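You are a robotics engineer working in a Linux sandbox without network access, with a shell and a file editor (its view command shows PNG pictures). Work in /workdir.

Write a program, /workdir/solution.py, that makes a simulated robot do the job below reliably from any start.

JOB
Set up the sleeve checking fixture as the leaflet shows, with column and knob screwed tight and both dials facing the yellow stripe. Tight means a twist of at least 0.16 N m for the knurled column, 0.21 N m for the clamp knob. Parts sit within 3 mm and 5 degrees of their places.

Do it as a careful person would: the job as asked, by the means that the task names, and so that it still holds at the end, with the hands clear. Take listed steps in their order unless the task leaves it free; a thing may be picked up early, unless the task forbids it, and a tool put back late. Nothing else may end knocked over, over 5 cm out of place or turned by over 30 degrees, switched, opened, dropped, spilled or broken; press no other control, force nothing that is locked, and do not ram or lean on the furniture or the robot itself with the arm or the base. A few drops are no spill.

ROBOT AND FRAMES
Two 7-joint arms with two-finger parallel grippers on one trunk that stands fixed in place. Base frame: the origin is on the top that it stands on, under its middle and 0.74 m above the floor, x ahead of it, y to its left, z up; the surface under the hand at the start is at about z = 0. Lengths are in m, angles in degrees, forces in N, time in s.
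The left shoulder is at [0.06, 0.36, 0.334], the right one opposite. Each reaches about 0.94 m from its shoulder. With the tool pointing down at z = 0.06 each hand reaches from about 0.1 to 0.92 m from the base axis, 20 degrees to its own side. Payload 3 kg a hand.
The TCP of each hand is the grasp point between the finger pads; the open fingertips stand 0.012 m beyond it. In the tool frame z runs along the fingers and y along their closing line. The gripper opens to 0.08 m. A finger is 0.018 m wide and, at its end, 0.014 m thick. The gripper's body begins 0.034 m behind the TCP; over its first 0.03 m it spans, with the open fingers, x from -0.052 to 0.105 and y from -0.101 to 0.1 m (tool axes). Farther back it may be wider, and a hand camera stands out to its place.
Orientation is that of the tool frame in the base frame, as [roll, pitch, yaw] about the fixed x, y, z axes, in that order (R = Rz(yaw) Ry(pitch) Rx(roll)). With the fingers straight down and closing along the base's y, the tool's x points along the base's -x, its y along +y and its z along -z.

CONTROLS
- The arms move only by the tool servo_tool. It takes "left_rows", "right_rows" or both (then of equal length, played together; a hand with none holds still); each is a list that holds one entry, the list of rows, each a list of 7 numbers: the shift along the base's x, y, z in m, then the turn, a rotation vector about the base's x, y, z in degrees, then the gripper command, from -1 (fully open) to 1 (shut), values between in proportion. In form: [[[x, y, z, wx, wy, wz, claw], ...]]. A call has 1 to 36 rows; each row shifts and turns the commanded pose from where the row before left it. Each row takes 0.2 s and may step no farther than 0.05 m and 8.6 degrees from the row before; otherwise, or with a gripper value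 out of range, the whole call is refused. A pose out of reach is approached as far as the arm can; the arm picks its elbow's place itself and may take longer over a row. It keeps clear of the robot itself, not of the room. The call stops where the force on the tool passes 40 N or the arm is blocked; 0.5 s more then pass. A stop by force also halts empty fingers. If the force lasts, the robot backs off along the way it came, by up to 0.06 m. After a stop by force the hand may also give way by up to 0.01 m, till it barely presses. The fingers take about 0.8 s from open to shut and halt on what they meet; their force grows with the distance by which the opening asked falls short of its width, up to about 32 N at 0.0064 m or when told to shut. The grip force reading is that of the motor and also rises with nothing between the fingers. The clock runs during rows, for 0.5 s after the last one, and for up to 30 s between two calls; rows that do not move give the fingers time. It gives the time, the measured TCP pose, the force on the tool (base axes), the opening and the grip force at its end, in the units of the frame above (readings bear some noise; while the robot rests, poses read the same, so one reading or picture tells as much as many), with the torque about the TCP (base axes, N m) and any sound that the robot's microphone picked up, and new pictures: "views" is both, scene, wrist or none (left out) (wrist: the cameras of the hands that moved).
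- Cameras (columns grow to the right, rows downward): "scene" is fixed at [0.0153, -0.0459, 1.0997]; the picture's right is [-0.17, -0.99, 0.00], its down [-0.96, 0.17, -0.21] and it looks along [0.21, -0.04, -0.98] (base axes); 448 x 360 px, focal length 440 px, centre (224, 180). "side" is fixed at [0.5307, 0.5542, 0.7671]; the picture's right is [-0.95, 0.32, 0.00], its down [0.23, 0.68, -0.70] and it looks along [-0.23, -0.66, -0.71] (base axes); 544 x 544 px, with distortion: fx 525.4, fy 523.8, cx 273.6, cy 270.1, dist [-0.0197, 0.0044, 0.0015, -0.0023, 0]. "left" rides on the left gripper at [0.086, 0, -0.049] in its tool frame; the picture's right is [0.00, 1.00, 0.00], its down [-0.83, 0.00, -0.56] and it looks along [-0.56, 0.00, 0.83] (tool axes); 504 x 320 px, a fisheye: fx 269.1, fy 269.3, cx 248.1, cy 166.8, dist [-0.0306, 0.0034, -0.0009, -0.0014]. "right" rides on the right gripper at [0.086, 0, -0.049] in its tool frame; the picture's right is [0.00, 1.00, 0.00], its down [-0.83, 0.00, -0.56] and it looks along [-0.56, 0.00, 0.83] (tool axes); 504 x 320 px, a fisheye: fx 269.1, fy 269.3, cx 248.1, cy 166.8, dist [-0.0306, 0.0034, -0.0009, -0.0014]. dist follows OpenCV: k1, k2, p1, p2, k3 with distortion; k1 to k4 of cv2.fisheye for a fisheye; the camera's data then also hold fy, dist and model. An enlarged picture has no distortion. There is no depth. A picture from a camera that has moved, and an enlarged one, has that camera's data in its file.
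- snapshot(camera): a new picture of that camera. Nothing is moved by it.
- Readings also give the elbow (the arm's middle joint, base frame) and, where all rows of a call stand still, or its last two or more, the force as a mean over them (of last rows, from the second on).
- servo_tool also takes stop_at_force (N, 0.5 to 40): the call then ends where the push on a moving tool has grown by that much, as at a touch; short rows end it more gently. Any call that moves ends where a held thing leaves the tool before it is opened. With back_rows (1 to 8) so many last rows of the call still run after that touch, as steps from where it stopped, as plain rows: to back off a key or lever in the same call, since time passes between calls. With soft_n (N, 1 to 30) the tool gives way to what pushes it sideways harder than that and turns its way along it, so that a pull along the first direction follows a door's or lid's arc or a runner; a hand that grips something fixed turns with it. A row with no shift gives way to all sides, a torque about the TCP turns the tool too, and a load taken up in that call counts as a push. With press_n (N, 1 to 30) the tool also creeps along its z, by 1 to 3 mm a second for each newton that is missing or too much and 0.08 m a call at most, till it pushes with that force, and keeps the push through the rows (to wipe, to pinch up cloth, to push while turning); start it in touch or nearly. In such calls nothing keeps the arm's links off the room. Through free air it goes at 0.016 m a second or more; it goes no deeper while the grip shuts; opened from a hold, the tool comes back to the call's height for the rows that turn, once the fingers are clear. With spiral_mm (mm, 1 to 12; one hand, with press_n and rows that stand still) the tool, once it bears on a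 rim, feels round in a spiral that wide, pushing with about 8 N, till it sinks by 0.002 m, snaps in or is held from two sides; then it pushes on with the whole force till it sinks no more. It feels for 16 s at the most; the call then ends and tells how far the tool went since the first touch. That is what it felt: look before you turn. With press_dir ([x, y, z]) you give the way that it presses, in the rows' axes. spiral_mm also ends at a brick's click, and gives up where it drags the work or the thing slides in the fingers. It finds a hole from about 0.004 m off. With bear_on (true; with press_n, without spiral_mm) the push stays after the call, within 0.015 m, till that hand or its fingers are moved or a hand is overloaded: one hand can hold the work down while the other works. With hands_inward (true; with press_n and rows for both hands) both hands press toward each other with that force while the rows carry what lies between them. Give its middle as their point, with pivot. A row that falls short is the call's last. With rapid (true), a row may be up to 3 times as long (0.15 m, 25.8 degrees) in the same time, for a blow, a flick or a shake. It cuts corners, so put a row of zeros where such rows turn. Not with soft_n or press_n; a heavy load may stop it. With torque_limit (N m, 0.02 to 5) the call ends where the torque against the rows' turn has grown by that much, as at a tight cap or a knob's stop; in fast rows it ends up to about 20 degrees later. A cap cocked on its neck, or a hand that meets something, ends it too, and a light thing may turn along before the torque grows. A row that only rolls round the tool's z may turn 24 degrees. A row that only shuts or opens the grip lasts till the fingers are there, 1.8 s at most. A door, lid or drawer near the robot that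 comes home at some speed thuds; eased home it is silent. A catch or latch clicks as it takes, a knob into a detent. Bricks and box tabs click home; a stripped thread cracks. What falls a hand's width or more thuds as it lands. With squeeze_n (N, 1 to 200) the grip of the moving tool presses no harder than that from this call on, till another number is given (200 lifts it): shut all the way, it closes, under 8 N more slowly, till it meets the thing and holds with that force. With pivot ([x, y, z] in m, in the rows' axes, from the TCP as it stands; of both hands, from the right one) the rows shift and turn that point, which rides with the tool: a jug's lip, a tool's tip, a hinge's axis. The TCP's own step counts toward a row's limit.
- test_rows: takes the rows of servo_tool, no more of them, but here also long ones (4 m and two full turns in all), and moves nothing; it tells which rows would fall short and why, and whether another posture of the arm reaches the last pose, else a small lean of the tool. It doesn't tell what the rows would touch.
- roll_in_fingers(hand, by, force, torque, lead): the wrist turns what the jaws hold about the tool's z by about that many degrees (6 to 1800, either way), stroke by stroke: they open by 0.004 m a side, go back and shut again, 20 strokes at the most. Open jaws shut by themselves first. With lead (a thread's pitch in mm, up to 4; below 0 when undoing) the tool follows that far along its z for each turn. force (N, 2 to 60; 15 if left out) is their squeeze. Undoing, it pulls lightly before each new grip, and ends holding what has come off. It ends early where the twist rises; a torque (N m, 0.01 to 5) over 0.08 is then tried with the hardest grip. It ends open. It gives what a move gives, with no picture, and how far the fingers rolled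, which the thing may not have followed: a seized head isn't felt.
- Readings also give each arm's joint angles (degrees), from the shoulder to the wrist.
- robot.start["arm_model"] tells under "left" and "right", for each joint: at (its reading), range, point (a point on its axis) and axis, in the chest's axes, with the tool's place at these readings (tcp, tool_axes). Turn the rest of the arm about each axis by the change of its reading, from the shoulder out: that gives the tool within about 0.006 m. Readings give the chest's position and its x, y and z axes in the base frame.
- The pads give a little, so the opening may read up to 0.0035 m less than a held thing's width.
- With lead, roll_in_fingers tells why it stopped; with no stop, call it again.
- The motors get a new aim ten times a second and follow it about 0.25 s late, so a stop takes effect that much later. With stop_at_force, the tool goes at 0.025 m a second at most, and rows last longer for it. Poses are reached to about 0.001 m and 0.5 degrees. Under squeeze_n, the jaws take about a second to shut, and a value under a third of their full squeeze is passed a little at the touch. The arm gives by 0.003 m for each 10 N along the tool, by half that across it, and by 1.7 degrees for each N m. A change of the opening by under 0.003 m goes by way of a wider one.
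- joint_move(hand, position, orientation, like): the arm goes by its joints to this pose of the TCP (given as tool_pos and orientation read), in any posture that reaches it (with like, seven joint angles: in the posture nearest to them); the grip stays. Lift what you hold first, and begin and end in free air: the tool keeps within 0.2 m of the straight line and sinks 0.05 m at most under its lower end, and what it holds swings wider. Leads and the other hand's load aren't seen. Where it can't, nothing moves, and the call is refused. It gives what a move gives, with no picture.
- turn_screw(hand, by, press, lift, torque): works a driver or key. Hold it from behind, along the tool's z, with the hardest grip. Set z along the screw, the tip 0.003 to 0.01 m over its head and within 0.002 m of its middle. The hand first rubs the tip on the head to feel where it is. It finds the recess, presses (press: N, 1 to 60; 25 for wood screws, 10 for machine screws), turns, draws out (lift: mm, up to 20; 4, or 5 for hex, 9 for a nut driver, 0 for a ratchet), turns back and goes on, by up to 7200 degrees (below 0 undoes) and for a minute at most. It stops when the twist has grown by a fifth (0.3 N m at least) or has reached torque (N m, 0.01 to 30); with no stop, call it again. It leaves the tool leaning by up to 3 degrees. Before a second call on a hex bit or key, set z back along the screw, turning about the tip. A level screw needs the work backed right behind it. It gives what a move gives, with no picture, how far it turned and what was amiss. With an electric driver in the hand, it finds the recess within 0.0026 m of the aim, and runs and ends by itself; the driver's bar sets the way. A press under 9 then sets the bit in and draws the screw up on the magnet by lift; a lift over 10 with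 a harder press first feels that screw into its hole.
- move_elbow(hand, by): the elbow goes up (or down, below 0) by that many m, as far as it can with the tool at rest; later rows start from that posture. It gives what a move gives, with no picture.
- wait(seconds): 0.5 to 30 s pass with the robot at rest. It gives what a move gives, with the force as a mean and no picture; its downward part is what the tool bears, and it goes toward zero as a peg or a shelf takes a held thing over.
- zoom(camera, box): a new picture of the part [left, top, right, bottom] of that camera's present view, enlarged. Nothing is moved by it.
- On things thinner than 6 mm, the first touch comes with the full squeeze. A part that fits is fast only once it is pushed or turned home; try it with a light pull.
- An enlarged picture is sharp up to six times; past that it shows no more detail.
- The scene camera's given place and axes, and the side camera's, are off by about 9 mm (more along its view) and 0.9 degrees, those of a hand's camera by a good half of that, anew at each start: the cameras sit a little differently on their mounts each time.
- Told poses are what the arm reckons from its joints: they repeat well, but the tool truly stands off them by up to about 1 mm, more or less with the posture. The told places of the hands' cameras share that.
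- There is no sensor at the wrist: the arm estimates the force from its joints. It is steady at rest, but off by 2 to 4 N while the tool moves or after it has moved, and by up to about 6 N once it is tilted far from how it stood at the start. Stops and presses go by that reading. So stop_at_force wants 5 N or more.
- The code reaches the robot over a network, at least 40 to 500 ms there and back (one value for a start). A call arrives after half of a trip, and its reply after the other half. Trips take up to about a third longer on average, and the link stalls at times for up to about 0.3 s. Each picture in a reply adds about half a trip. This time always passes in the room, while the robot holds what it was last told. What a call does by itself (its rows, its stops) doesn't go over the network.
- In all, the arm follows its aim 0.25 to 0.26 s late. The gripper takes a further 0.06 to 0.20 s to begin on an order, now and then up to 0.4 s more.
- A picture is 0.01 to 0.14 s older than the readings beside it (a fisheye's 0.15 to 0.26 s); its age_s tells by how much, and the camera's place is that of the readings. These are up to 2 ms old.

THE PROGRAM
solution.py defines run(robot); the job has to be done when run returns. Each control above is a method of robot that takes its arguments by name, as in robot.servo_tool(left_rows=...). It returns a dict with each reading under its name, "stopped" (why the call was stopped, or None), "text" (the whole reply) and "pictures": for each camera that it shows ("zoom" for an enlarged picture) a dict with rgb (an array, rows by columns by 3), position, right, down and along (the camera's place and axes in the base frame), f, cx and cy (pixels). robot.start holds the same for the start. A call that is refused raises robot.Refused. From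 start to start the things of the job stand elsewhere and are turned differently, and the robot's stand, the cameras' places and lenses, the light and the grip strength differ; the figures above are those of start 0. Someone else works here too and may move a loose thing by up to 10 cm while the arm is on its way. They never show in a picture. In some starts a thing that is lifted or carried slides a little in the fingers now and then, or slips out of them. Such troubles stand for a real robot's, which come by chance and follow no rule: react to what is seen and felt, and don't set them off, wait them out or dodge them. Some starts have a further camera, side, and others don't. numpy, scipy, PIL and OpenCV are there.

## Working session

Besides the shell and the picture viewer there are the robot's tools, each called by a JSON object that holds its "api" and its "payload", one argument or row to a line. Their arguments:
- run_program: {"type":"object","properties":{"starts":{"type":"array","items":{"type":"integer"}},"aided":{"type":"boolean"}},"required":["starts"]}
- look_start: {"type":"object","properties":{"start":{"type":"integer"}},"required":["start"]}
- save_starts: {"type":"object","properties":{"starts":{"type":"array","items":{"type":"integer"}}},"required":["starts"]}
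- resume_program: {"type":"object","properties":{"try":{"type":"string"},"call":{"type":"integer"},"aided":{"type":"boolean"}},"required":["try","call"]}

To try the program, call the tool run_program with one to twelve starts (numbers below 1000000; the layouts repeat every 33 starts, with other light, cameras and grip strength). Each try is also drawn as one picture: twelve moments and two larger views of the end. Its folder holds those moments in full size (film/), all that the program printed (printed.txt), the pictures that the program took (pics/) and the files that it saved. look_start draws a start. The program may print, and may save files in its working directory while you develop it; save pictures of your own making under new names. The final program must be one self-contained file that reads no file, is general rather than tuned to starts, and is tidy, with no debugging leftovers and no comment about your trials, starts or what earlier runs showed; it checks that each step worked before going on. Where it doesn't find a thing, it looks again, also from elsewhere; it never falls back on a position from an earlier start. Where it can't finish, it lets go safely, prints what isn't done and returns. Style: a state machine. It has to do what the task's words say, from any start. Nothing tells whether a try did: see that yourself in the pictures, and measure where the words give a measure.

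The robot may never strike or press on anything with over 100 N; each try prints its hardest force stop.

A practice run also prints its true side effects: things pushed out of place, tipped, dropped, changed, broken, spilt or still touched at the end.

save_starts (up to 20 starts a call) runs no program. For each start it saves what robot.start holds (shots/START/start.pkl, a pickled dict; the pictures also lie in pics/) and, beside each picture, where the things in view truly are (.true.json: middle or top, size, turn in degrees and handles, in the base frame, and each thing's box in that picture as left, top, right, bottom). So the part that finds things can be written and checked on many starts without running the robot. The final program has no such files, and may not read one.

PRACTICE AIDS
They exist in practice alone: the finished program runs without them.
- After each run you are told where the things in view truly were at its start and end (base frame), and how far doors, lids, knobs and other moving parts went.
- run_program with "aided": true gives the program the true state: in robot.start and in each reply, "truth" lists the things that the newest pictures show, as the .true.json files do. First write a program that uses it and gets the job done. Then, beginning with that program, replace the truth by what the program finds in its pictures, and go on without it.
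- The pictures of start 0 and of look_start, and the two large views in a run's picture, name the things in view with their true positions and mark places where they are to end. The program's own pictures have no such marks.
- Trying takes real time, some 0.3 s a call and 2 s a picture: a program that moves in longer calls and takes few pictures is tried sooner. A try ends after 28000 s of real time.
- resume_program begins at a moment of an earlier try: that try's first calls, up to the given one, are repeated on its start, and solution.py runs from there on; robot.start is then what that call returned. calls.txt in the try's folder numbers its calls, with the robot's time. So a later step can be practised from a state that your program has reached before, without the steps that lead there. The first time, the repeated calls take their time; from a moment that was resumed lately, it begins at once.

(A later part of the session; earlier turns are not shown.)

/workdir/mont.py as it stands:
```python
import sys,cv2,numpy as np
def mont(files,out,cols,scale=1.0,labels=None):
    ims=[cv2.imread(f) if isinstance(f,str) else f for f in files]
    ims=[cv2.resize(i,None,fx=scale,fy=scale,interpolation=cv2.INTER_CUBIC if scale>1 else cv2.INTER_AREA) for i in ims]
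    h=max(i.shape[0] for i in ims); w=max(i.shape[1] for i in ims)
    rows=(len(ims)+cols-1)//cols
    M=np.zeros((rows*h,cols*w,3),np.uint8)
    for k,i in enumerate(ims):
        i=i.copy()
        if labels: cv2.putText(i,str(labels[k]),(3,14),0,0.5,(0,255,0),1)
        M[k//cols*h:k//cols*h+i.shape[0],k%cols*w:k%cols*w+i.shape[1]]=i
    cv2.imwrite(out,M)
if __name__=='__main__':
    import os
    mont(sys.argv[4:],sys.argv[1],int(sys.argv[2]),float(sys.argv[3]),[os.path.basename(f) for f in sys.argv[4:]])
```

```bash
cd /workdir && cat src/j_plan.py
```

```text
# ---------------------------------------------------------------- planning a move of a part

HOVER_HEIGHT = 0.128
STAND_OFF = 45 * MM
TILTS = (0, 10, 20, 30, 36, 42, 48, 54, 60, 66, 72, 80, 90, 105, 120, 128, 135, 143, 152, 160, 180)

# Where a part may be gripped: width in mm, turns of the closing line about the part's z, the greatest tilt about
# that line, heights or points between the pads in mm, and an extra cost
GRIP_SPOTS = {
    "button": [(14, (0,), 180, (18.5, 21.5), 0)],
    "spigot": [(37.2, (0,), 180, (23.5, 29), 0)],
    "column": [(26, (0,), 135, (52, 40, 25), 0)],
    "pillar": [(20, (0,), 135, (62, 48, 35), 0)],
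    "sleeve": [(56, (0,), 180, (15, 22), 0)],
    "washer": [(26, (0,), 90, (4.5, 6.8), 0)],
    "knob": [(33, (0,), 180, (9.5, 13.5), 0)],
    "bush": [(20, (0,), 180, (15.5, 18), 0)],
    "bridge": [(28, (90,), 48, [(0, y, 6), (0, y, 9.5)], abs(y) / 9) for y in (0, 14, -14, 36, -36, 56, -56)],
    "dial": [(44, (0, 180), 135, (DIAL_CENTRE,), 0), (18, (90, 270), 60, (DIAL_CENTRE + 8,), 0)],
}

# The points of the pads that may meet the part, as x and z of the tool in mm
PAD_POINTS = [(x, z) for x in (0, -4, 4) for z in (3, 6.5, 9)]
PAD_POINTS_STRAIGHT, PAD_POINTS_TILTED = [(0, 5), (0, 8), (0, 9.6)], [(-6.5, 9.8), (6.5, 9.8)]

# The tilts at which a part may be let go on the table so that it comes to stand or to lie
RESTING_TILTS = {"button": (0, 90, 105, 120), "spigot": (0, 90, 102, 112), "column": (0, 90), "pillar": (0, 90),
                 "sleeve": (0, 15, 30, 90, 100, 108), "washer": (0, 20, 40), "knob": (0, 15, 30, 90, 102, 112),
                 "bush": (0, 12, 90, 105, 115), "bridge": (0, 60), "dial": (90, 75)}


@dataclass(eq=False)
class Grip:
    """A way to hold a part: the tool's pose in the part's frame, and its tilt from the part's axis."""
    tool: np.ndarray
    width: float
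    tilt: float
    cost: float


def grip_families(kind):
    """The grips of a part in families of one direction each, the best families first."""
    families = []
    for width, spins, most, spots, extra in GRIP_SPOTS[kind]:
        tilts = {sign * tilt for tilt in TILTS if tilt <= most for sign in (-1, 1)}
        points = [MM * (spot * Z if np.isscalar(spot) else np.array(spot)) for spot in spots]
        for spin, tilt in itertools.product(spins, tilts):
            direction = turn(Z, spin) @ turn(Y, tilt) @ TOOL_DOWN
            on_pad = PAD_POINTS + (PAD_POINTS_TILTED if tilt else PAD_POINTS_STRAIGHT)
            cost = extra + (5 + abs(tilt) / 15 if tilt else 0)
            family = [Grip(pose(point, direction) @ pose(-MM * np.array([x, 0, z])), width * MM, tilt,
                           cost + 1.2 * rank + abs(x) * (0.15 if tilt else 0.6) + 0.035 * (z - 3) ** 2)
                      for rank, point in enumerate(points) for x, z in on_pad]
            families.append(sorted(family, key=lambda grip: grip.cost))
    return sorted(families, key=lambda family: family[0].cost)


GRIPS = {kind: grip_families(kind) for kind in GRIP_SPOTS}


def equivalents(kind, T):
    """The poses in which the part fills the same room in the same way."""
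    if kind == "dial":
        return T[None]
    if kind == "bridge":
        return np.concatenate([T @ SPINS[::12], T @ flipped(kind) @ SPINS[::12]])
    T = pose(T[:3, 3], axes(T[:3, 2], Z + 0.01 * X))
    return np.concatenate([T @ SPINS, T @ flipped(kind) @ SPINS]) if kind == "washer" else T @ SPINS


@cache
def hand_skin(opening):
    """Points on the hand, corners and edges mostly first, and the distance that each is to keep."""
    parts = [(solid, 5 * MM, 1.5 * MM) for solid in fingers(opening)] + [(solid, 9 * MM, 3.5 * MM) for solid in PALM]
    rows = []
    for solid, spacing, margin in parts:
        points = solid.skin(spacing)
        faces = (np.abs(solid.local(points).T) > solid.half - 1e-9).sum(axis=1)
        rows.append(np.column_stack([points, np.full(len(points), margin), 0.15 ** faces * (faces < 3)]))
    skin = np.vstack(rows)
    skin = skin[clearance(PALM, skin[:, None, :3]) > -1 * MM]
    skin = skin[np.argsort(skin[:, 4] * np.random.default_rng(0).random(len(skin)))]
    return skin[:, :3], skin[:, 3]


def raised(poses, height):
    poses = np.array(poses)
    poses[..., 2, 3] += height
    return poses


def backed_off(tools, by=STAND_OFF):
    return tools @ pose(-by * Z)


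def hovering(tools, balls=HAND_BALLS, least=0.03):
    """The poses above these in which the hand clears all that stands about on the table."""
    lowest = (tools[..., 2, :3] @ balls[:, :3].T - balls[:, 3]).min(axis=-1) + tools[..., 2, 3]
    return raised(tools, np.maximum(HOVER_HEIGHT - lowest, least))


def gaps_of_hand(solids, tools, opening):
    """How much room the hand has to spare at each tool pose, up to 6 mm."""
    points, margins = hand_skin(round(opening, 4))
    gaps = clearance(solids, apply_all(tools, points[:150]), margins[:150], 6 * MM)
    if (gaps > 0).any():
        gaps[gaps > 0] = clearance(solids, apply_all(tools[gaps > 0], points), margins, 6 * MM)
    return gaps


def tightness(solids, tools, opening, way_out):
    """A cost for how near the hand comes to the solids at these tool poses and leaving them; infinite if too near."""
    costs = np.where(gaps_of_hand(solids, tools, opening) > 0, 0.0, np.inf)
    for by in (6 * MM, 20 * MM):
        free = np.isfinite(costs)
        if free.any():
            gaps = gaps_of_hand(solids, way_out(tools[free], by), opening)
            costs[free] += np.where(gaps > 0, (1 - gaps / (6 * MM)) ** 2, np.inf)
    return costs


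def stances(hand, paths, obstacles):
    """For paths of tool poses that end in free air: the best posture at that end, and its cost."""
    q, costs = hand.arm.postures(paths[0])
    count, ways = costs.shape
    q, costs = q.reshape(-1, 7), (costs + hand.reluctance(paths[0])[:, None]).ravel()
    for stage, tools in enumerate(paths):
        live = np.flatnonzero(np.isfinite(costs))
        if len(live) and stage:
            moved, reached = hand.arm.solve(tools[live // ways], q[live], 14, 0.05)
            costs[live] += np.where(reached & (np.abs(moved - q[live]).max(axis=1) < 0.9), hand.arm.strain(moved),
                                    np.inf) / len(paths)
            q[live] = moved
        if len(live):
            room = clearance(obstacles, *hand.arm.balls(q[live], HAND_BALLS[:None if tools is paths[-1] else 0]))
            costs[live] += np.where(room > 8 * MM, 40 * np.maximum(0, 0.03 - room), np.inf)
    best = costs.reshape(count, ways).argmin(axis=1) + ways * np.arange(count)
    return q[best], costs[best]


@dataclass
class Site:
    """Where a part is taken or left: its possible poses there, and what else is about."""
    shape: Shape
    poses: np.ndarray
    solids: list
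    taking: bool = False
    depth: float = 0.0
    drop: float = 0.0
    costs: np.ndarray | float = 0.0
    known: dict = field(default_factory=dict)

    def path(self, tools, grip):
        """From these poses of the tool out to free air."""
        if self.taking:
            return [tools, backed_off(tools), hovering(backed_off(tools))]
        return [tools, hovering(tools, loaded_hand(self.shape, inverse(grip.tool)), self.depth + 0.03)]

    def has_room(self, family):
        """For each pose, whether some grip of the family may have room here."""
        if family[0] not in self.known:
            tools = raised(self.poses @ np.array([grip.tool for grip in family])[:, None], self.drop)
            points, margins = hand_skin(round(family[0].width + 5 * MM, 4))
            room = tools[..., 2, 2] < (-0.3 if self.taking else 0.1)
            room &= (tools[..., 2, :3] @ points.T - margins).min(axis=-1) + tools[..., 2, 3] > 0
            if room.any():
                room[room] = clearance(self.solids, apply_all(tools[room], points[:150]), margins[:150], MM) > 0
            self.known[family[0]] = room.any(axis=0)
        return self.known[family[0]]

    def reach(self, hand, family, obstacles):
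        """For each pose, the cost of the arm's reaching it with a grip of this family."""
        if (hand, family[0]) not in self.known:
            costs, live = np.full(len(self.poses), np.inf), self.has_room(family)
            if live.any():
                costs[live] = stances(hand, self.path(self.poses[live] @ family[0].tool, family[0]), obstacles)[1]
            self.known[hand, family[0]] = costs + self.costs
        return self.known[hand, family[0]]

    def best_way(self, grip, costs):
        """The cost, the tool's pose and the opening of the best way to work here with this grip."""
        best = (np.inf, None, None)
        ways = ([(0.0, slack, cost) for slack, cost in ((8 * MM, 0), (4.5 * MM, 1), (2.5 * MM, 2.5))] if self.taking
                else [(drop, 3 * MM, 600 * drop) for drop in np.arange(0, self.drop + 0.1 * MM, 1.5 * MM)])
        for drop, slack, cost in ways:
            live = np.flatnonzero(costs + cost < best[0])
            if len(live):
                tools = raised(self.poses[live] @ grip.tool, drop)
                totals = costs[live] + cost + tightness(self.solids, tools, grip.width + 2 * slack,
                                                        backed_off if self.taking else raised)
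                if totals.min() < best[0]:
                    best = totals.min(), tools[totals.argmin()], grip.width + 2 * slack
        return best


@dataclass
class Move:
    """A planned move: the tool's poses at the taking and the leaving, and the opening on the way in."""
    hand: Hand
    grip: Grip
    taking: np.ndarray
    opening: float
    target: Site
    leaving: np.ndarray
    cost: float
    failures: int = 0


def in_contact(thing, T, others, heights, slack):
    """The other parts that this one, at pose T, would run into on its way straight up."""
    points = apply(T, thing.shape.skin) + np.array(heights)[:, None, None] * Z
    return [other for other in others if other is not thing and clearance(other.solids(), points).min() < slack]


def taking_site(cell, thing, ignoring=()):
    return Site(thing.shape, equivalents(thing.kind, thing.pose), cell.solids(but=ignoring) + cell.bounds(), True)


def arm_manages(move, source, obstacles):
    """Whether the arm can follow both ends of the move with this very grip, and get from one to the other."""
    hand, grip = move.hand, move.grip
    (start, one), (goal, other) = (stances(hand, site.path(tool[None], grip), obstacles)
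                                   for site, tool in ((source, move.taking), (move.target, move.leaving)))
    carried = loaded_hand(source.shape, inverse(grip.tool))
    return np.isfinite(one + other).all() and Wayfinder(hand, start[0], goal[0], obstacles + [CLUTTER], carried).route()


def plan_move(cell, thing, source, target, families=None, ignoring=()):
    """The best way to take the thing from the source to the target with one grip, or None."""
    obstacles = {hand: cell.obstacles(hand, but=[thing, *ignoring]) for hand in cell.hands}
    best, least = None, np.inf
    for family, hand in itertools.product(families or GRIPS[thing.kind], cell.hands):
        if least < 1.2 * family[0].cost + 2:
            break
        if not (source.has_room(family).any() and target.has_room(family).any()):
            continue
        from_costs = source.reach(hand, family, obstacles[hand]) + 0.7 * cell.is_parked(hand)
        if not np.isfinite(from_costs).any():
            continue
        to_costs = target.reach(hand, family, obstacles[hand])
        for grip in family:
            if grip.cost + from_costs.min() + to_costs.min() < least:
                from_cost, taking, opening = source.best_way(grip, from_costs)
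                cost, leaving, _ = target.best_way(grip, to_costs + from_cost + grip.cost)
                move = Move(hand, grip, taking, opening, target, leaving, cost)
                if cost < least and arm_manages(move, source, obstacles[hand]):
                    best, least = move, cost
    return best


def free_spots(cell, thing, hands):
    """Bare places on the table with room round them, the handiest first; chance varies the choice a little."""
    spots = np.array([(x, y, 0.004) for x in np.arange(0.16, 0.56, 0.02) for y in np.arange(-0.6, 0.61, 0.02)])
    spots = spots[[cell.on_table(spot, thing.shape.radius + 0.05) for spot in spots]]
    solids = [solid for solid in cell.solids(but=[thing]) if solid is not TABLE]
    room = clearance(solids, spots[:, None], thing.shape.radius, 0.1)
    from_feet = {hand: np.linalg.norm(spots - hand.arm.points[0] * [1, 1, 0], axis=1) for hand in cell.hands}
    costs = (np.linalg.norm(spots - thing.middle, axis=1) - 8 * room
             + 4 * np.maximum(0, 0.38 - np.min(list(from_feet.values()), axis=0))
             + 8 * np.maximum(0, np.min([from_feet[hand] for hand in hands], axis=0) - 0.62))
    chosen = []
    for k in np.argsort(costs + cell.hands[0].random.uniform(0, 0.15, len(costs))):
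        if room[k] > 0.012 and len(chosen) < 3 and all(distance(spots[k], other) > 0.1 for other in chosen):
            chosen.append(spots[k] * [1, 1, 0])
    return chosen


def poses_on_table(shape, spot, rotations):
    rise = -min(((shape.skin - shape.middle) @ rotation[2]).min() for rotation in rotations)
    return np.concatenate([pose(spot + rise * Z) @ SPINS @ pose(-R @ shape.middle, R) for R in rotations])


def either_side(tilt):
    return [turn(Y, tilt), turn(Y, -tilt)] if tilt else [np.eye(3)]


def costs_of_lying(cell, thing, spot, solids):
    """For each way to lie at a spot: how far from along its axis the part can then be gripped, and how awkwardly."""
    site = Site(thing.shape, poses_on_table(thing.shape, spot, either_side(90)), solids, True)
    costs = np.full(len(site.poses), 40.0)
    families = (family for family in GRIPS[thing.kind] if site.has_room(family).any())
    for family, hand in itertools.product(itertools.islice(families, 4), cell.hands):
        reach = site.reach(hand, family, cell.obstacles(hand, but=[thing]))
        costs = np.minimum(costs, reach + abs(family[0].tilt) / 3)
    if thing.kind != "dial":
        costs = np.minimum(costs, np.roll(costs.reshape(2, -1)[::-1], len(SPINS) // 2, axis=1).ravel())
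    return costs


def resting_sites(cell, thing, hands, as_held=None):
    """Sites at which the part may be left on the table: standing before lying, flat before leaning, last as held."""
    shape, on_its_head = thing.shape, angle(thing.pose[:3, 2], Z) > 135
    spots, solids = free_spots(cell, thing, hands), cell.solids(but=[thing]) + cell.bounds()
    tilts = [tilt for tilt in RESTING_TILTS[thing.kind] if tilt <= 90 or on_its_head]
    tall = np.ptp(shape.skin[:, 2]) > 0.02
    for tilt, spot in itertools.product([tilt for tilt in tilts if tilt < 45], spots):
        yield Site(shape, poses_on_table(shape, spot, either_side(tilt)), solids,
                   drop=(1.5 if tall and not tilt else 6) * MM)
    if max(tilts) > 45:
        rated = sorted(((costs_of_lying(cell, thing, spot, solids), spot) for spot in spots), key=lambda v: v[0].min())
        for tilt, (costs, spot) in itertools.product([tilt for tilt in tilts if tilt > 45], rated):
            yield Site(shape, poses_on_table(shape, spot, either_side(tilt)), solids, drop=6 * MM,
                       costs=costs - costs.min())
    for spot in spots if as_held is not None else ():
        poses = poses_on_table(shape, spot, [as_held[:3, :3]])
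        yield Site(shape, poses, solids, drop=6 * MM, costs=2 * (1 + poses[:, 0, 2]))


def plan_setting_down(cell, thing):
    source = taking_site(cell, thing)
    moves = (plan_move(cell, thing, source, target) for target in resting_sites(cell, thing, cell.hands))
    return next(filter(None, moves), None) or plan_makeshift(cell, thing)


def pinch_lines(shape):
    """The ways to pinch a solid of a part: the closing line's turn, the width, and the limits of the point pinched."""
    for solid in shape.solids:
        (x, y, z), widths = solid.half - 1.5 * MM, 2 * solid.half
        yield solid, turn(Z, 90), widths[0], (0, -y * (not solid.round), -z), (0, y * (not solid.round), z)
        yield solid, turn(X, 90), widths[2], *(((0.75 * x, 0, 0), (x, 0, 0)) if solid.round else ((-x, -y, 0), (x, y, 0)))


def makeshift_grips(cell, thing, solid, line, width, low, high):
    """Finds by trial pinches of this kind for which the hand has room; each with its tool pose and opening.

    A trial holds the point pinched, the spin about the solid's axis, the tilt about the closing line, two small
    turns off that line which the part gives way to, the point of the pad, and the play beside each finger.
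    """
    least = np.r_[low, -np.pi * solid.round, -np.pi, -0.26, -0.26, -7.5 * MM, 0, 2.5 * MM]
    most = np.r_[high, np.pi * solid.round, np.pi, 0.26, 0.26, 7.5 * MM, 10.5 * MM, 9 * MM]
    points, margins = hand_skin(round(width, 4))
    outward = np.outer(np.sign(points[:, 1]) * (margins == margins.min()), Y)
    solids, random = cell.solids() + cell.bounds(), cell.hands[0].random

    def tools(trials, skewed=True):
        spin, tilt, skew = (Rotation.from_rotvec(trials[:, columns] @ np.array(about)).as_matrix()
                            for columns, about in (([3], [Z]), ([4], [Y]), ([5, 6], [skewed * X, skewed * Z])))
        T = np.tile(np.eye(4), (len(trials), 1, 1))
        T[:, :3, :3] = spin @ line @ tilt @ skew
        T[:, :3, 3] = (spin @ trials[:, :3, None] - T[:, :3, :3:2] @ trials[:, 7:9, None])[..., 0]
        return solid.pose @ T

    def rate(trials, count):
        """The room to spare, and a cost for an unsure hold."""
        T = thing.pose @ tools(trials)
        skin = apply_all(T, points[:count] + trials[:, 9, None, None] * outward[:count])
        leeway = np.max([np.minimum(0.2 * hand.arm.roughly_in_reach(T), hand.room_by_stands(skin[:, :200]) - 0.2 * MM)
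                         for hand in cell.hands], axis=0)
        gaps = np.min([clearance(solids, skin, margins[:count], 2.5 * MM), -0.05 * (T[:, 2, 2] + 0.3), leeway], axis=0)
        off_middle = np.linalg.norm(apply(solid.pose, trials[:, :3]) - thing.shape.middle, axis=1)
        return gaps, (100 * np.abs(trials[:, 7]) + 200 * np.maximum(trials[:, 8] - 6 * MM, 0) + 25 * off_middle
                      + 3 * np.hypot(trials[:, 5], trials[:, 6]) - 800 * gaps - 2000 * np.minimum(gaps, 0))

    trials = random.uniform(least, most, (3000, len(least)))
    trials = trials[np.argsort(rate(trials, 150)[1])[:60]]
    gaps, costs = rate(trials, 500)
    for stride in np.geomspace(0.25, 0.02, 70):
        steps = stride * random.normal(size=trials.shape) * (random.random(trials.shape) < 0.4)
        tried = np.clip(trials + steps * np.minimum(most - least, 1.0), least, most)
        new_gaps, new_costs = rate(tried, 500)
        better = new_costs < costs
        trials[better], gaps[better], costs[better] = tried[better], new_gaps[better], new_costs[better]
        worst, good = costs.argmax(), random.choice(np.argsort(costs)[:12])
        if gaps[worst] < 0:
            trials[worst], gaps[worst], costs[worst] = trials[good], gaps[good], costs[good]
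    return [(Grip(tool, width, 0.0, cost), thing.pose @ taking, width + 2 * trial[9]) for trial, tool, taking, gap, cost
            in zip(trials, tools(trials, False), tools(trials), *rate(trials, None)) if gap > 0]


def plan_makeshift(cell, thing):
    """A move that gets a part out of a tight place by whatever can be pinched of it, or None."""
    source, options = taking_site(cell, thing), []
    obstacles = {hand: cell.obstacles(hand, but=[thing]) for hand in cell.hands}
    found = [option for pinch in pinch_lines(thing.shape) if 7.5 * MM < pinch[2] < 60 * MM
             for option in makeshift_grips(cell, thing, *pinch)]
    for hand in cell.hands if found else ():
        reach = stances(hand, source.path(np.array([option[1] for option in found]), None), obstacles[hand])[1]
        options += [(cost + grip.cost, hand, grip, taking, opening) for cost, (grip, taking, opening)
                    in zip(reach, found) if np.isfinite(cost)]
    for cost, hand, grip, taking, opening in sorted(options, key=lambda option: option[0])[:12]:
        if gaps_of_hand(source.solids, np.array([backed_off(taking, by) for by in (6 * MM, 20 * MM)]), opening).min() > -MM:
            for target in resting_sites(cell, thing, [hand], taking @ inverse(grip.tool)):
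                leaving = target.best_way(grip, target.reach(hand, [grip], obstacles[hand]))[1]
                move = Move(hand, grip, taking, opening, target, leaving, cost)
                if leaving is not None and arm_manages(move, source, obstacles[hand]):
                    return move
    return None


def plan_leaving(cell, hand, site):
    """The tool's pose for leaving the held part at this site, held as it now is, or None."""
    grip = Grip(inverse(hand.hold), hand.held_width, 0.0, 0.0)
    turns = np.linalg.norm(rotation_vector((site.poses @ grip.tool)[:, :3, :3] @ hand.tool[:3, :3].T), axis=1)
    return site.best_way(grip, site.reach(hand, [grip], cell.obstacles(hand)) + 3 * turns)[1]


def plan_turning(cell, dial, facing):
    """The best way to grip a standing dial by its faces and turn it on the spot to this rotation, or None."""
    source = taking_site(cell, dial)
    others = cell.solids(but=[dial])
    short_way = np.degrees(rotation_vector(facing @ dial.pose[:3, :3].T)[2])
    families = [family for family in GRIPS["dial"] if family[0].width < 0.03 and family[0].tilt == 0]
    moves = []
    for hand, family, degrees in itertools.product(cell.hands, families, (short_way, short_way - 360 * np.sign(short_way))):
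        for grip in family[:6]:
            tools = np.array([dial.pose @ pose(rotation=turn(Z, part * degrees)) @ grip.tool
                              for part in np.linspace(1, 0, 9)])
            path = [*tools[:-1, None], *source.path(tools[-1:], grip)]
            cost = stances(hand, path, cell.obstacles(hand))[1]
            cost += tightness(others, tools, grip.width + 6 * MM, raised).max()
            cost, taking, opening = source.best_way(grip, cost + grip.cost + abs(degrees) / 90 + cell.is_parked(hand))
            if taking is not None:
                moves.append((Move(hand, grip, taking, opening, source, tools[0], cost), path, degrees))
                break
    return min(moves, key=lambda option: option[0].cost, default=None)
```

```bash
cd /workdir && cat devhooks.py tmp/a6.py lg.sh; sed -n 1,200p dv.py
```

```text
import builtins,pickle,time
_LOG=open('log.txt','w')
def log(*a): builtins.print(*a,file=_LOG,flush=True)
PICLOG=[]; _T0=time.time(); _TR={}
NAMES={'rest button':'button','centring spigot':'spigot','guide pillar':'pillar','master sleeve':'sleeve','gauge bridge':'bridge','thick washer':'washer','stem bush':'bush','dial gauge':'dial','knurled column':'column','clamp knob':'knob'}
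def CLOCK(job): return f"t={job.cell.hands[0].readings.get('time_s',0):.0f} real={time.time()-_T0:.0f} cpu={time.process_time():.0f}"
def TRUTH(thing):
    m=[(distance(t['centre'],thing.middle),t) for t in _TR.get('t',[]) if NAMES.get(t['name'])==thing.kind]
    if not m: return ''
    t=min(m,key=lambda v:v[0])[1]
    return f"| truth err {((thing.middle-t['centre'])*1e3).round(1)} tilt {t['tilt']} yaw {t['yaw']}"
_cp=Cell.picture
def _picture(s,hand,target,radius):
    p=_cp(s,hand,target,radius)
    PICLOG.append(dict(hand=hand.name,target=target,readings={k:v for k,v in hand.readings.items() if k.startswith(('left_','right_'))},fix=hand.calibration.mount_fix.copy(),offset=hand.calibration.offset.copy(),
        things=[(t.kind,t.pose.copy(),t.fitted,t is hand.held) for t in s.things],hold=hand.hold,outline=s.outline,truth=_TR.get('t')))
    p.n=len(PICLOG)-1
    pickle.dump(PICLOG,open('piclog.pkl','wb')); return p
Cell.picture=_picture
_run=run
def run(robot):
    z=robot.zoom
    class R:
        def __getattr__(s,n): return getattr(robot,n)
        def zoom(s,**k):
            r=z(**k)
            if r.get('truth'): _TR['t']=r['truth'] if isinstance(r['truth'],list) else r['truth'].get('things',[])
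            return r
    try: _run(R())
    except Exception:
        import traceback; log(traceback.format_exc()); raise
    log('END',round(time.time()-_T0))
_call=Hand.call
_TRACE=open('trace.txt','w')
def _c(s,control,**a):
    rows=a.get(s.name+'_rows')
    d={k:v for k,v in a.items() if not k.endswith('_rows') and k not in('like','hand')}
    if rows: d['sum']=(np.sum(rows[0],axis=0)[:6]*[1e3,1e3,1e3,1,1,1]).round(1).tolist(); d['n']=len(rows[0]); d['claw']=round(rows[0][-1][6],2)
    if 'position' in d: d['position']=np.round(d['position'],3).tolist(); d['orientation']=np.round(d['orientation']).tolist()
    try: r=_call(s,control,**a)
    except Exception as e:
        builtins.print(s.name,control,d,'EXC',e,file=_TRACE,flush=True); log('      exc',s.name,control,str(e)[:150]); raise
    builtins.print(r['time_s'],s.name,control,d,'->',np.round(s.reading('tool_pos'),4).tolist(),s.reading('orientation'),'F',s.reading('wrist_force'),s.reading('wrist_torque'),'gap',s.opening,'q',s.reading('joint angles'),r['stopped'] or '',file=_TRACE,flush=True)
    if r['stopped'] and a.get('stop_at_force',99)>9: log('      stop',r['time_s'],control,d,r['stopped'][:200])
    return r
Hand.call=_c
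def EXTRA(r): return {k:v for k,v in r.items() if not k.startswith(('left_','right_','chest','time_s','text','stopped','pictures','truth'))}
_sv=Job.survey
def _survey(s):
    r=_sv(s); pickle.dump(([(t.kind,t.pose) for t in s.cell.things],s.cell.outline),open('things.pkl','wb')); return r
Job.survey=_survey
from dv import *
import sys
d=sys.argv[1]; L=pickle.load(open(d+'/piclog.pkl','rb'))
ns=[i for i,l in enumerate(L) if any(t[3] for t in l['things']) and (len(sys.argv)<3 or any(t[3] and t[0] in sys.argv[2:] for t in l['things']))]
c,pics=calibrated(d,ns)
for p in pics:
    l=L[p.n]; j,cc=state(d,p.n); h=[h for h in cc.hands if h.name==p.hand][0]; h.readings.update(l['readings']); h.calibration=p.calibration
    h.drift=p.told[:3,3]+h.calibration.offset-apply(h.tool,CAMERA_ON_TOOL)
    k=[i for i,t in enumerate(l['things']) if t[3]][0]; h.held=cc.things[k]
    first=p.n
    while first-1 in ns: first-=1
    h.hold=L[first]['hold']
    seen_hold(h,p,cc.solids())
#!/bin/bash
# lg.sh run [from-pattern] : compact log
sed -n "/${2:-SURVEY}/,\$p" runs/$1/log.txt | grep -v "^CHOOSE\|^PLAN\|^CARRY\|^CHECK\|^INSERT\|^EXAMINE\|^RECOVER\|shift base\|      stop.*\(spiral\|roll_in\)" | sed -e 's/ real=.*//; s/truth err//; s/\[ */[/g; s/  */ /g' | cut -c1-${3:-170}
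# offline helpers
import glob,json,os,sys,pickle,time
exec(''.join(open(f).read() for f in sorted(glob.glob('/workdir/src/*.py'))))
from mont import mont
log=print
def TRUTH(t): return ''
def CLOCK(j): return ''
def loadpic(f,cal=None,blockers=()):
    c=json.load(open(f[:-3]+'json')); c['rgb']=cv2.imread(f)[...,::-1].copy()
    if cal is None: cal=Calibration()
    if isinstance(cal,np.ndarray): cal=Calibration(cal)
    return Picture(c,cal,blockers)
def overlay(pic,items,scale=1.0,edges=False,blockers=(),text=None):
    im=cv2.resize(pic.rgb[...,::-1].copy(),None,fx=scale,fy=scale,interpolation=cv2.INTER_CUBIC)
    if edges:
        for u,cl in zip(pic.edges,pic.claimed[1:]):
            x,y=np.rint((u+0.5)*scale-0.5).astype(int)
            if 0<=x<im.shape[1] and 0<=y<im.shape[0]: im[y,x]=(0,0,255) if cl else (255,255,0)
    for shape,T in items:
        f=Fit(shape,[T],[pic],blockers); p,d,w=f.edges_in(0,5000); W,away,_,_=f.match(0,p,d); u=pic.project(W)[0][0]
        for ui,wi,ri in zip(u,w[0],away[0]):
            x,y=np.rint((ui+0.5)*scale-0.5).astype(int)
            if wi>0: cv2.rectangle(im,(x,y),(x+(scale>1.4),y+(scale>1.4)),(0,255,0) if ri<0.3*MM+f.pixel_size(0)[0,0] else (255,0,255),-1)
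    if text: cv2.putText(im,text,(3,32),0,0.5,(0,255,255),1)
    return im
PAL=np.array([(60,110,160),(200,200,200),(40,40,40),(0,220,220),(0,120,255),(0,0,200),(255,60,0),(0,200,0),(255,0,255)],np.uint8)
class Stub:
    def __init__(s,k): s.start=pickle.load(open(f'/workdir/shots/{k%33}/start.pkl','rb'))
def loadrun(d,n=None,usefix=True):
    """cell and pictures of a run that had devhooks"""
    k=int(d.split('start')[1]); c=Cell(Stub(k)); L=pickle.load(open(d+'/piclog.pkl','rb')); fs=sorted(glob.glob(d+'/pics/*zoom.png'),key=lambda f:int(os.path.basename(f).split('_')[0])); pics=[]
    H={h.name:h for h in c.hands}
    for i,(f,l) in enumerate(zip(fs,L)):
        if usefix: H[l['hand']].calibration.mount_fix=l['fix']; H[l['hand']].calibration.offset=l.get('offset',np.zeros(3))
        if n is not None and (i>=n if isinstance(n,int) else i not in n): continue
        c.hands[0].readings.update(l['readings']); p=loadpic(f,H[l['hand']].calibration,[s for h in c.hands for s in h.solids()]); p.hand=l['hand']; p.n=i; p.target=l['target']; p.tool=H[l['hand']].tool; pics.append(p)
    for h in c.hands:
        own=[loadpic0(f) for f,l in zip(fs[:21],L) if l['hand']==h.name]
        if own: h.calibration.learn_wood(own)
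    return c,pics
class loadpic0:
    def __init__(s,f): s.rgb=cv2.imread(f)[...,::-1]
NAMES={'rest button':'button','centring spigot':'spigot','guide pillar':'pillar','master sleeve':'sleeve','gauge bridge':'bridge','thick washer':'washer','stem bush':'bush','dial gauge':'dial','knurled column':'column','clamp knob':'knob','fixture leaflet':'leaflet','gauge parts board':'parts board','pin block':'pin block'}
def truth(k):
    S={}
    for f in glob.glob(f'/workdir/shots/{k%33}/pics/*.true.json'):
        for t in json.load(open(f))['things']: S[(t['name'],tuple(t['centre']))]=dict(t,kind=NAMES[t['name']])
    return list(S.values())

def tilt(t): return angle(t.pose[:3,2],Z)
def report(c,k):
    tr=truth(k); bad=0
    for t in tr:
        if t['kind'] not in COUNTS: continue
        m=[(distance(x.middle,t['centre']),x) for x in c.of_kind(t['kind'])]
        d,x=min(m,key=lambda v:v[0]) if m else (9,None)
        if d>0.004 or abs(tilt(x)-t['tilt'])>6 and abs(180-tilt(x)-t['tilt'])>6 or (tilt(x)>150 and t['kind'] not in('bridge','washer')): print('   ',t['kind'],t['centre'],t['tilt'],'MISSING' if d>0.03 else f'err {((x.middle-t["centre"])*1e3).round(1)} tilt {tilt(x):.0f}')
    for x in c.things:
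        if x.kind in COUNTS and not any(t['kind']==x.kind and distance(x.middle,t['centre'])<0.03 for t in tr): print('    FALSE',x.kind,x.middle.round(3),round(x.score,2))

def state(d,n=-1):
    """job with the things as believed at picture n of a run"""
    k=int(d.split('start')[1]); L=pickle.load(open(d+'/piclog.pkl','rb')); l=L[n]; j=Job(Stub(k)); c=j.cell; c.outline=l['outline']
    c.things=[Thing(a,b.copy(),0.7,fitted=f) for a,b,f,h in l['things']]; j.base=c.of_kind('base')[0]; c.seats=seats_on(j.base)
    for h in c.hands: h.readings[h.name+'_joint angles']=np.degrees(c.parking[h])
    return j,c

def show(d,ns,kind,T,out='/workdir/tmp/o.png',scale=1.0,refine=True,cols=True):
    c,pics=loadrun(d,ns); j,cc=state(d,ns[0]); bl=[s for t in cc.things if distance(t.middle,apply(T,SHAPES[kind].middle))>0.012 for s in t.solids()]
    for p in pics: cc.explain(p)
    f=Fit(SHAPES[kind],shaken(T,SHAPES[kind]),pics,bl,samples=300)
    if refine: f.refine(2,1,.5)
    f.keep(1); print(kind,'edge',f.edge_scores(),'colour',f.colour_scores().round(2),f.middles(f.poses)[0].round(4),'tilt',round(angle(f.poses[0][:3,2],Z)))
    ims=[overlay(p,[(SHAPES[kind],f.as_seen(k)[0])],scale,edges=not cols,blockers=bl) for k,p in enumerate(pics)]
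    rows=[np.hstack(ims)]+([np.hstack([cv2.resize(PAL[p.colours],None,fx=scale,fy=scale,interpolation=0) for p in pics])] if cols else [])
    cv2.imwrite(out,np.vstack(rows)); return f,pics

def surveyed(d):
    k=int(d.split('start')[1]); things,outline=pickle.load(open(d+'/things.pkl','rb')); j=Job(Stub(k)); c=j.cell; c.outline=outline
    c.things=[Thing(a,b,0.7) for a,b in things]; j.base=c.of_kind('base')[0]; c.seats=seats_on(j.base)
    for h in c.hands: h.readings[h.name+'_joint angles']=np.degrees(c.parking[h])
    return j,c

def calibrated(d,ns):
    """pictures with the final calibration, and the surveyed cell"""
    cc,pics=loadrun(d,ns); L=pickle.load(open(d+'/piclog.pkl','rb'))
    for h in cc.hands:
        l=[l for l in L if l['hand']==h.name][-1]; h.calibration.mount_fix=l['fix']; h.calibration.offset=l['offset']
    j,c=surveyed(d)
    for p in pics: c.explain(p)
    return c,pics
def crop(p,P,r,size=250,items=(),edges=False,colours=False,blockers=()):
    im=cv2.resize(PAL[p.colours],None,fx=2,fy=2,interpolation=0) if colours else overlay(p,items,2.0,edges=edges,blockers=blockers)
    u=p.project(np.array(P))[0]*2; s=p.f*2/distance(p.eye,P)*r; h=size/2
    im=cv2.warpAffine(im,np.array([[h/s,0,h-u[0]*h/s],[0,h/s,h-u[1]*h/s]]),(size,size),flags=cv2.INTER_CUBIC); cv2.putText(im,str(p.n),(3,15),0,0.5,(0,255,255),1); return im
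def grid(ims,n,out='/workdir/tmp/o.png'):
    ims=ims+[ims[0]*0]*(-len(ims)%n); cv2.imwrite(out,np.vstack([np.hstack(ims[i:i+n]) for i in range(0,len(ims),n)]))
def seeing(pics,P): return [p for p in pics if p.inside(p.project(np.array(P))[0],10)]

def topview(c,P,r=0.16,size=330,extra=(),text=''):
    t=np.linspace(r,-r,size); G=np.stack(np.meshgrid(P[0]+t,P[1]+t,indexing='ij'),-1); im=np.zeros((size,size,3),np.uint8)+np.uint8([60,110,160]); H=np.zeros((size,size))
    def px(W): return np.column_stack([(r-(W[:,1]-P[1]))/(2*r)*size,(r-(W[:,0]-P[0]))/(2*r)*size]).astype(np.int32)
    items=[(s,(200,200,200)) for s in c.fixed[1:]]+[(s,{'base':(60,60,60),'leaflet':(200,230,230),'pin block':(170,170,170),'parts board':(150,150,150)}.get(x.kind,(0,160,0) if x.fitted else (0,220,255))) for x in c.things for s in x.solids()]
    for s,col in sorted(items,key=lambda v:v[0].skin(1)[:,2].max()):
        W=s.skin(max(s.half.max()/6,0.003)); W=W[W[:,2]>-0.002]
        if len(W)>2: h=cv2.convexHull(px(W)); cv2.fillPoly(im,[h],col); cv2.polylines(im,[h],True,(0,0,0))
    for s in extra: cv2.polylines(im,[cv2.convexHull(px(s.skin(0.01)))],True,(255,0,255))
    cv2.circle(im,(size//2,size//2),3,(0,0,255),-1); cv2.putText(im,text,(3,15),0,0.5,(255,0,0),2); return im
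def built(j,c,upto):
    """fills the seats before the first one of this kind with the nearest parts"""
    for s in c.seats:
        if s.kind==upto: break
        m=[t for t in c.loose_parts() if t.kind==s.kind]
        t=m[0] if m else Thing(s.kind,s.pose)
        if not m: c.things.append(t)
        t.pose=s.pose; t.fitted=True; s.filled_by=t
def why(c,t):
    src=taking_site(c,t); room=[f for f in GRIPS[t.kind] if src.has_room(f).any()]
    reach=[(f,h) for f in room for h in c.hands if np.isfinite(src.reach(h,f,c.obstacles(h,but=[t]))).any()]
    ok=sorted({(round(f[0].width*1e3),f[0].tilt,h.name[0]) for f,h in reach if any(np.isfinite(src.best_way(g,src.reach(h,f,None))[0]) for g in f)})
    return f"room {sorted({(round(f[0].width*1e3),f[0].tilt) for f in room})} reach {len(reach)} ok {ok}"
```

```bash
cd /workdir && ./lg.sh runs/035_start92 . 170 | tail -50; nproc; free -g | head -2
```

```text
2
               total        used        free      shared  buff/cache   available
Mem:               3           0           3           0           0           3sed: can't read runs/runs/035_start92/log.txt: No such file or directory
```

```bash
cd /workdir && ./lg.sh 035_start92 SURVEY 170 | grep -n "dial" | head -40; ./lg.sh 035_start92 SURVEY 170 | tail -62 | head -40
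```

```text
25: candidate dial 0.61 [0.25 -0.52 0.018] | [-1. -0.6 1.3] tilt 90 yaw -76.0
26: examine dial 0.62 [0.25 -0.52 0.018] -> [0.2504 -0.5191 0.0156] tilt 88 [55, 56] [55, 56] False | [-0.6 -0.1 -1.4] tilt 90 yaw -76.0
29: candidate dial 0.53 [0.186 -0.234 0.006] | [-0.9 -0.5 -3.2] tilt 90 yaw 148.0
30: examine dial 0.56 [0.186 -0.234 0.006] -> [0.1857 -0.2332 0.0086] tilt 89 [59, 60] [59, 60] False | [-1.3 -0.2 -0.4] tilt 90 yaw 148.0
187: examine dial 0.56 [0.186 -0.234 0.009] -> [0.1864 -0.2328 0.0088] tilt 88 [161, 162] [161, 162] False | [-0.6 0.2 -0.2] tilt 90 yaw 148.0
188:TAKE dial t=1590
190: shift dial [0.3 0.2 0.2] 0.56 163
192: hold dial [-1.2 -0.3 -0.4] [0.2 1.3 -0.8] 0.57 164 41.4
193:SET_DOWN dial t=1645
194: examine dial 0.64 [0.25 -0.519 0.017] -> [0.25 -0.5189 0.0164] tilt 90 [165, 166] [165, 166] False | [-1. 0.1 -0.6] tilt 90 yaw -76.0
195:TAKE dial t=1677
197: shift dial [0.3 -0.1 -0. ] 0.62 167
199: hold dial [-1.7 -0.1 0.4] [-0. -2.6 0. ] 0.58 168 42.9
200: hold dial [-0.9 0.2 0.7] [-0. -1.7 0.1] 0.57 169 42.9
204: hold dial [-3.1 -0.1 1. ] [0.1 -9.3 -0.2] 0.6 170 42.9
205: seated dial [-0. -0.3 -0. ] 0.5 0.55 [0.83] [171] | [-3.4 -3.5 1.1] tilt 0 yaw 135.0
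206: examine dial 0.6 [0.501 0.36 0.009] -> [0.5018 0.3582 0.0077] tilt 90 [172, 173] [172, 173] False | [-0.2 0.2 -1.3] tilt 90 yaw 162.0
207:TAKE dial t=1746
209: shift dial [0.1 0.3 0. ] 0.57 174
211: hold dial [-1.2 -0. 2.2] [0.2 -8.5 -0.4] 0.35 175 39.9
212: hold dial [-0.6 -0. 0.3] [0.3 -0.6 -0.3] 0.4 176 39.9
216: hold dial [-3.2 0.2 1.5] [0.1 -5.5 -0.1] 0.41 177 39.9
217: seated dial [0. -0. 10.5] 0.1 0.07 [0.89] [178] | [-0.2 -50.1 13.9] tilt 0 yaw 135.0
218: seated dial [0.1 -0.1 -2.1] 1.1 0.08 [1.68] [178, 179] | [-0.2 -50.1 13.9] tilt 0 yaw 135.0
219: seated dial [0.2 -0.1 -1.9] 1.1 0.07 [2.45] [178, 179, 180] | [-0.2 -50.1 13.9] tilt 0 yaw 135.0
220: examine dial 0.07 [0.29 -0.154 0.124] -> [0.2838 -0.1454 0.1428] tilt 13 [181, 182] [181, 182] False | [-6.2 -41.4 32.8] tilt 0 yaw 135.0
221:SEARCH dial t=1832
222: candidate dial 0.31 [0.236 -0.119 0.035] | [-53.9 -14.8 -75.2] tilt 0 yaw 135.0
223: examine dial 0.2 [0.236 -0.119 0.035] -> [0.2365 -0.1211 0.025 ] tilt 79 [217, 218] [217, 218] False | [-53.5 -17.1 -85. ] tilt 0 yaw 135.0
224:GIVE_UP dial t=2385
 seated knob [0.1 -0.1 0.7] 0.4 0.53 [1.] [147] | [-0.6 0.3 0.5] tilt 0 yaw -34.0
 examine bush 0.74 [0.409 0.222 0.01 ] -> [0.4092 0.222 0.0106] tilt 1 [148, 149] [148, 149] False | [-0.8 0. 0.6] tilt 0 yaw 104.0
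TAKE bush t=1481
 plan left tilt 0 cost 2.3 open 8.0 to_seat True pad [0. 0. 25.1] leave [0.2895 -0.1032 0.1061]
 shift bush [0.6 0.4 0.5] 0.75 150
 closed 18.9 [-0.3 -1.7 1.2]
 hold bush [-1. 0.2 -0.4] [-0. -1. -0.] 0.59 151 18.9
 hold bush [0.1 -0.1 -0.2] [-0. -0.3 0. ] 0.66 152 18.9
 shift bridge [-0.3 -0.1 0.2] 0.52 152
 down 0.1 drop 0.0 True [0.2 -0.7] [-1.2 0.1 3.2]
 seated bush [-0.2 0.2 0.2] 0.1 0.58 [1.] [153] | [-0.6 -1. 0.1] tilt 0 yaw -31.0
 examine bush 0.76 [0.55 0.143 0.01 ] -> [0.5494 0.1431 0.0102] tilt 1 [154, 155] [154, 155] False | [-0.6 0.1 0.2] tilt 0 yaw -168.0
TAKE bush t=1530
 plan left tilt -10 cost 8.6 open 8.0 to_seat True pad [3.1 0. 26.7] leave [0.2903 -0.1575 0.1079]
 shift bush [0.2 -0.1 0.2] 0.73 156
 closed 18.6 [0.8 -1.7 3. ]
 hold bush [-2. 0.1 -0.1] [-0. -0.7 0. ] 0.62 157 18.6
 hold bush [-0.6 0.1 0.3] [-0.1 -0.3 0. ] 0.62 158 18.6
 shift bridge [-0.5 0.3 0.4] 0.64 158
 down 11.0 drop -0.0 True [0.7 -0.7] [-0.3 -1. 1.9]
 spiral -0.0 [-1.3 2.2]
 hold bush [1.3 -0.2 -0.8] [-0. -0.4 0. ] 0.57 159 18.6
 seated bush [-0. 0. 0.7] 0.1 0.59 [1.] [160] | [-0.4 0.8 0.5] tilt 0 yaw 13.0
 examine dial 0.56 [0.186 -0.234 0.009] -> [0.1864 -0.2328 0.0088] tilt 88 [161, 162] [161, 162] False | [-0.6 0.2 -0.2] tilt 90 yaw 148.0
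TAKE dial t=1590
 plan left tilt 0.0 cost -0.2 open 7.0 to_seat False pad [44.7 -45.1 14.8] leave [0.5053 0.378 0.0184]
 shift dial [0.3 0.2 0.2] 0.56 163
 closed 41.4 [-0.5 -0.7 1. ]
 hold dial [-1.2 -0.3 -0.4] [0.2 1.3 -0.8] 0.57 164 41.4
SET_DOWN dial t=1645
 examine dial 0.64 [0.25 -0.519 0.017] -> [0.25 -0.5189 0.0164] tilt 90 [165, 166] [165, 166] False | [-1. 0.1 -0.6] tilt 90 yaw -76.0
TAKE dial t=1677
 plan right tilt -48 cost 10.2 open 8.0 to_seat True pad [43.6 0. 49.3] leave [0.2948 -0.0978 0.1294]
 shift dial [0.3 -0.1 -0. ] 0.62 167
 closed 42.9 [0.2 2.7 -0.1]
 hold dial [-1.7 -0.1 0.4] [-0. -2.6 0. ] 0.58 168 42.9
 hold dial [-0.9 0.2 0.7] [-0. -1.7 0.1] 0.57 169 42.9
 shift bush [-0.1 -0.4 0.6] 0.54 169
 down 37.5 drop 0.0 True [0.4 -0. ] [-0.2 0.2 0.5]
 spiral -0.2 [-0.2 -2.2]
```

```bash
cd /workdir && ./lg.sh 035_start92 "TAKE dial t=1746" 170 | head -14; cat tmp/hv.py; export PYTHONPATH=.:$PYTHONPATH OMP_NUM_THREADS=1 OPENBLAS_NUM_THREADS=1; python3 tmp/hv.py 035_start92 174 175 176 177 2>&1 | tail
```

```text
TAKE dial t=1746
 plan left tilt -36 cost 10.7 open 8.0 to_seat True pad [31.1 0. 61.6] leave [0.2973 -0.1639 0.1321]
 shift dial [0.1 0.3 0. ] 0.57 174
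 closed 39.9 [0.1 -2.2 3.3]
 hold dial [-1.2 -0. 2.2] [0.2 -8.5 -0.4] 0.35 175 39.9
 hold dial [-0.6 -0. 0.3] [0.3 -0.6 -0.3] 0.4 176 39.9
 shift bush [-0.5 0.2 0.3] 0.54 176
 down 27.1 drop 0.0 True [0.4 -0.5] [1. -3. 3.3]
 spiral 13.9 [2.9 -1. ]
 hold dial [-3.2 0.2 1.5] [0.1 -5.5 -0.1] 0.41 177 39.9
 seated dial [0. -0. 10.5] 0.1 0.07 [0.89] [178] | [-0.2 -50.1 13.9] tilt 0 yaw 135.0
 seated dial [0.1 -0.1 -2.1] 1.1 0.08 [1.68] [178, 179] | [-0.2 -50.1 13.9] tilt 0 yaw 135.0
 seated dial [0.2 -0.1 -1.9] 1.1 0.07 [2.45] [178, 179, 180] | [-0.2 -50.1 13.9] tilt 0 yaw 135.0
 examine dial 0.07 [0.29 -0.154 0.124] -> [0.2838 -0.1454 0.1428] tilt 13 [181, 182] [181, 182] False | [-6.2 -41.4 32.8] tilt 0 yaw 135.0
# hv.py RUN n n n : pictures with the held part as believed after the picture
from dv import *
d='runs/'+sys.argv[1]; ns=[int(a) for a in sys.argv[2:]]; L=pickle.load(open(d+'/piclog.pkl','rb'))
c,pics=calibrated(d,ns); ims=[]
for p in pics:
    l=L[p.n]; held=[t for t in l['things'] if t[3]]; items=[]
    if held:
        tool=shifted(p.tool,p.told[:3,3]+p.calibration.offset-apply(p.tool,CAMERA_ON_TOOL)); items=[(SHAPES[held[0][0]],tool@L[p.n+1]['hold'])]
    im=overlay(p,items,480/p.rgb.shape[0]); cv2.putText(im,str(p.n),(3,15),0,0.5,(0,255,255),1); ims.append(im[:480,:480])
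    print(p.n,[(t['centre'],t['tilt'],t['yaw']) for t in l['truth'] if held and NAMES.get(t['name'])==held[0][0]], held and apply(items[0][1],items[0][0].middle).round(4), held and round(angle(items[0][1][:3,2],Z),1))
grid(ims,min(len(ims),4))
174 [] [] []
175 [([0.29, -0.154, 0.18], 5, -135.0), ([0.29, -0.104, 0.11], 0, 135.0)] [ 0.2876 -0.1539  0.1797] 8.8
176 [([0.293, -0.157, 0.153], 10, -134.0), ([0.29, -0.104, 0.11], 0, 135.0)] [ 0.2897 -0.1557  0.1531] 0.6
177 [([0.297, -0.158, 0.124], 16, -134.0), ([0.29, -0.104, 0.11], 0, 135.0)] [ 0.2898 -0.1541  0.1239] 6.1
```

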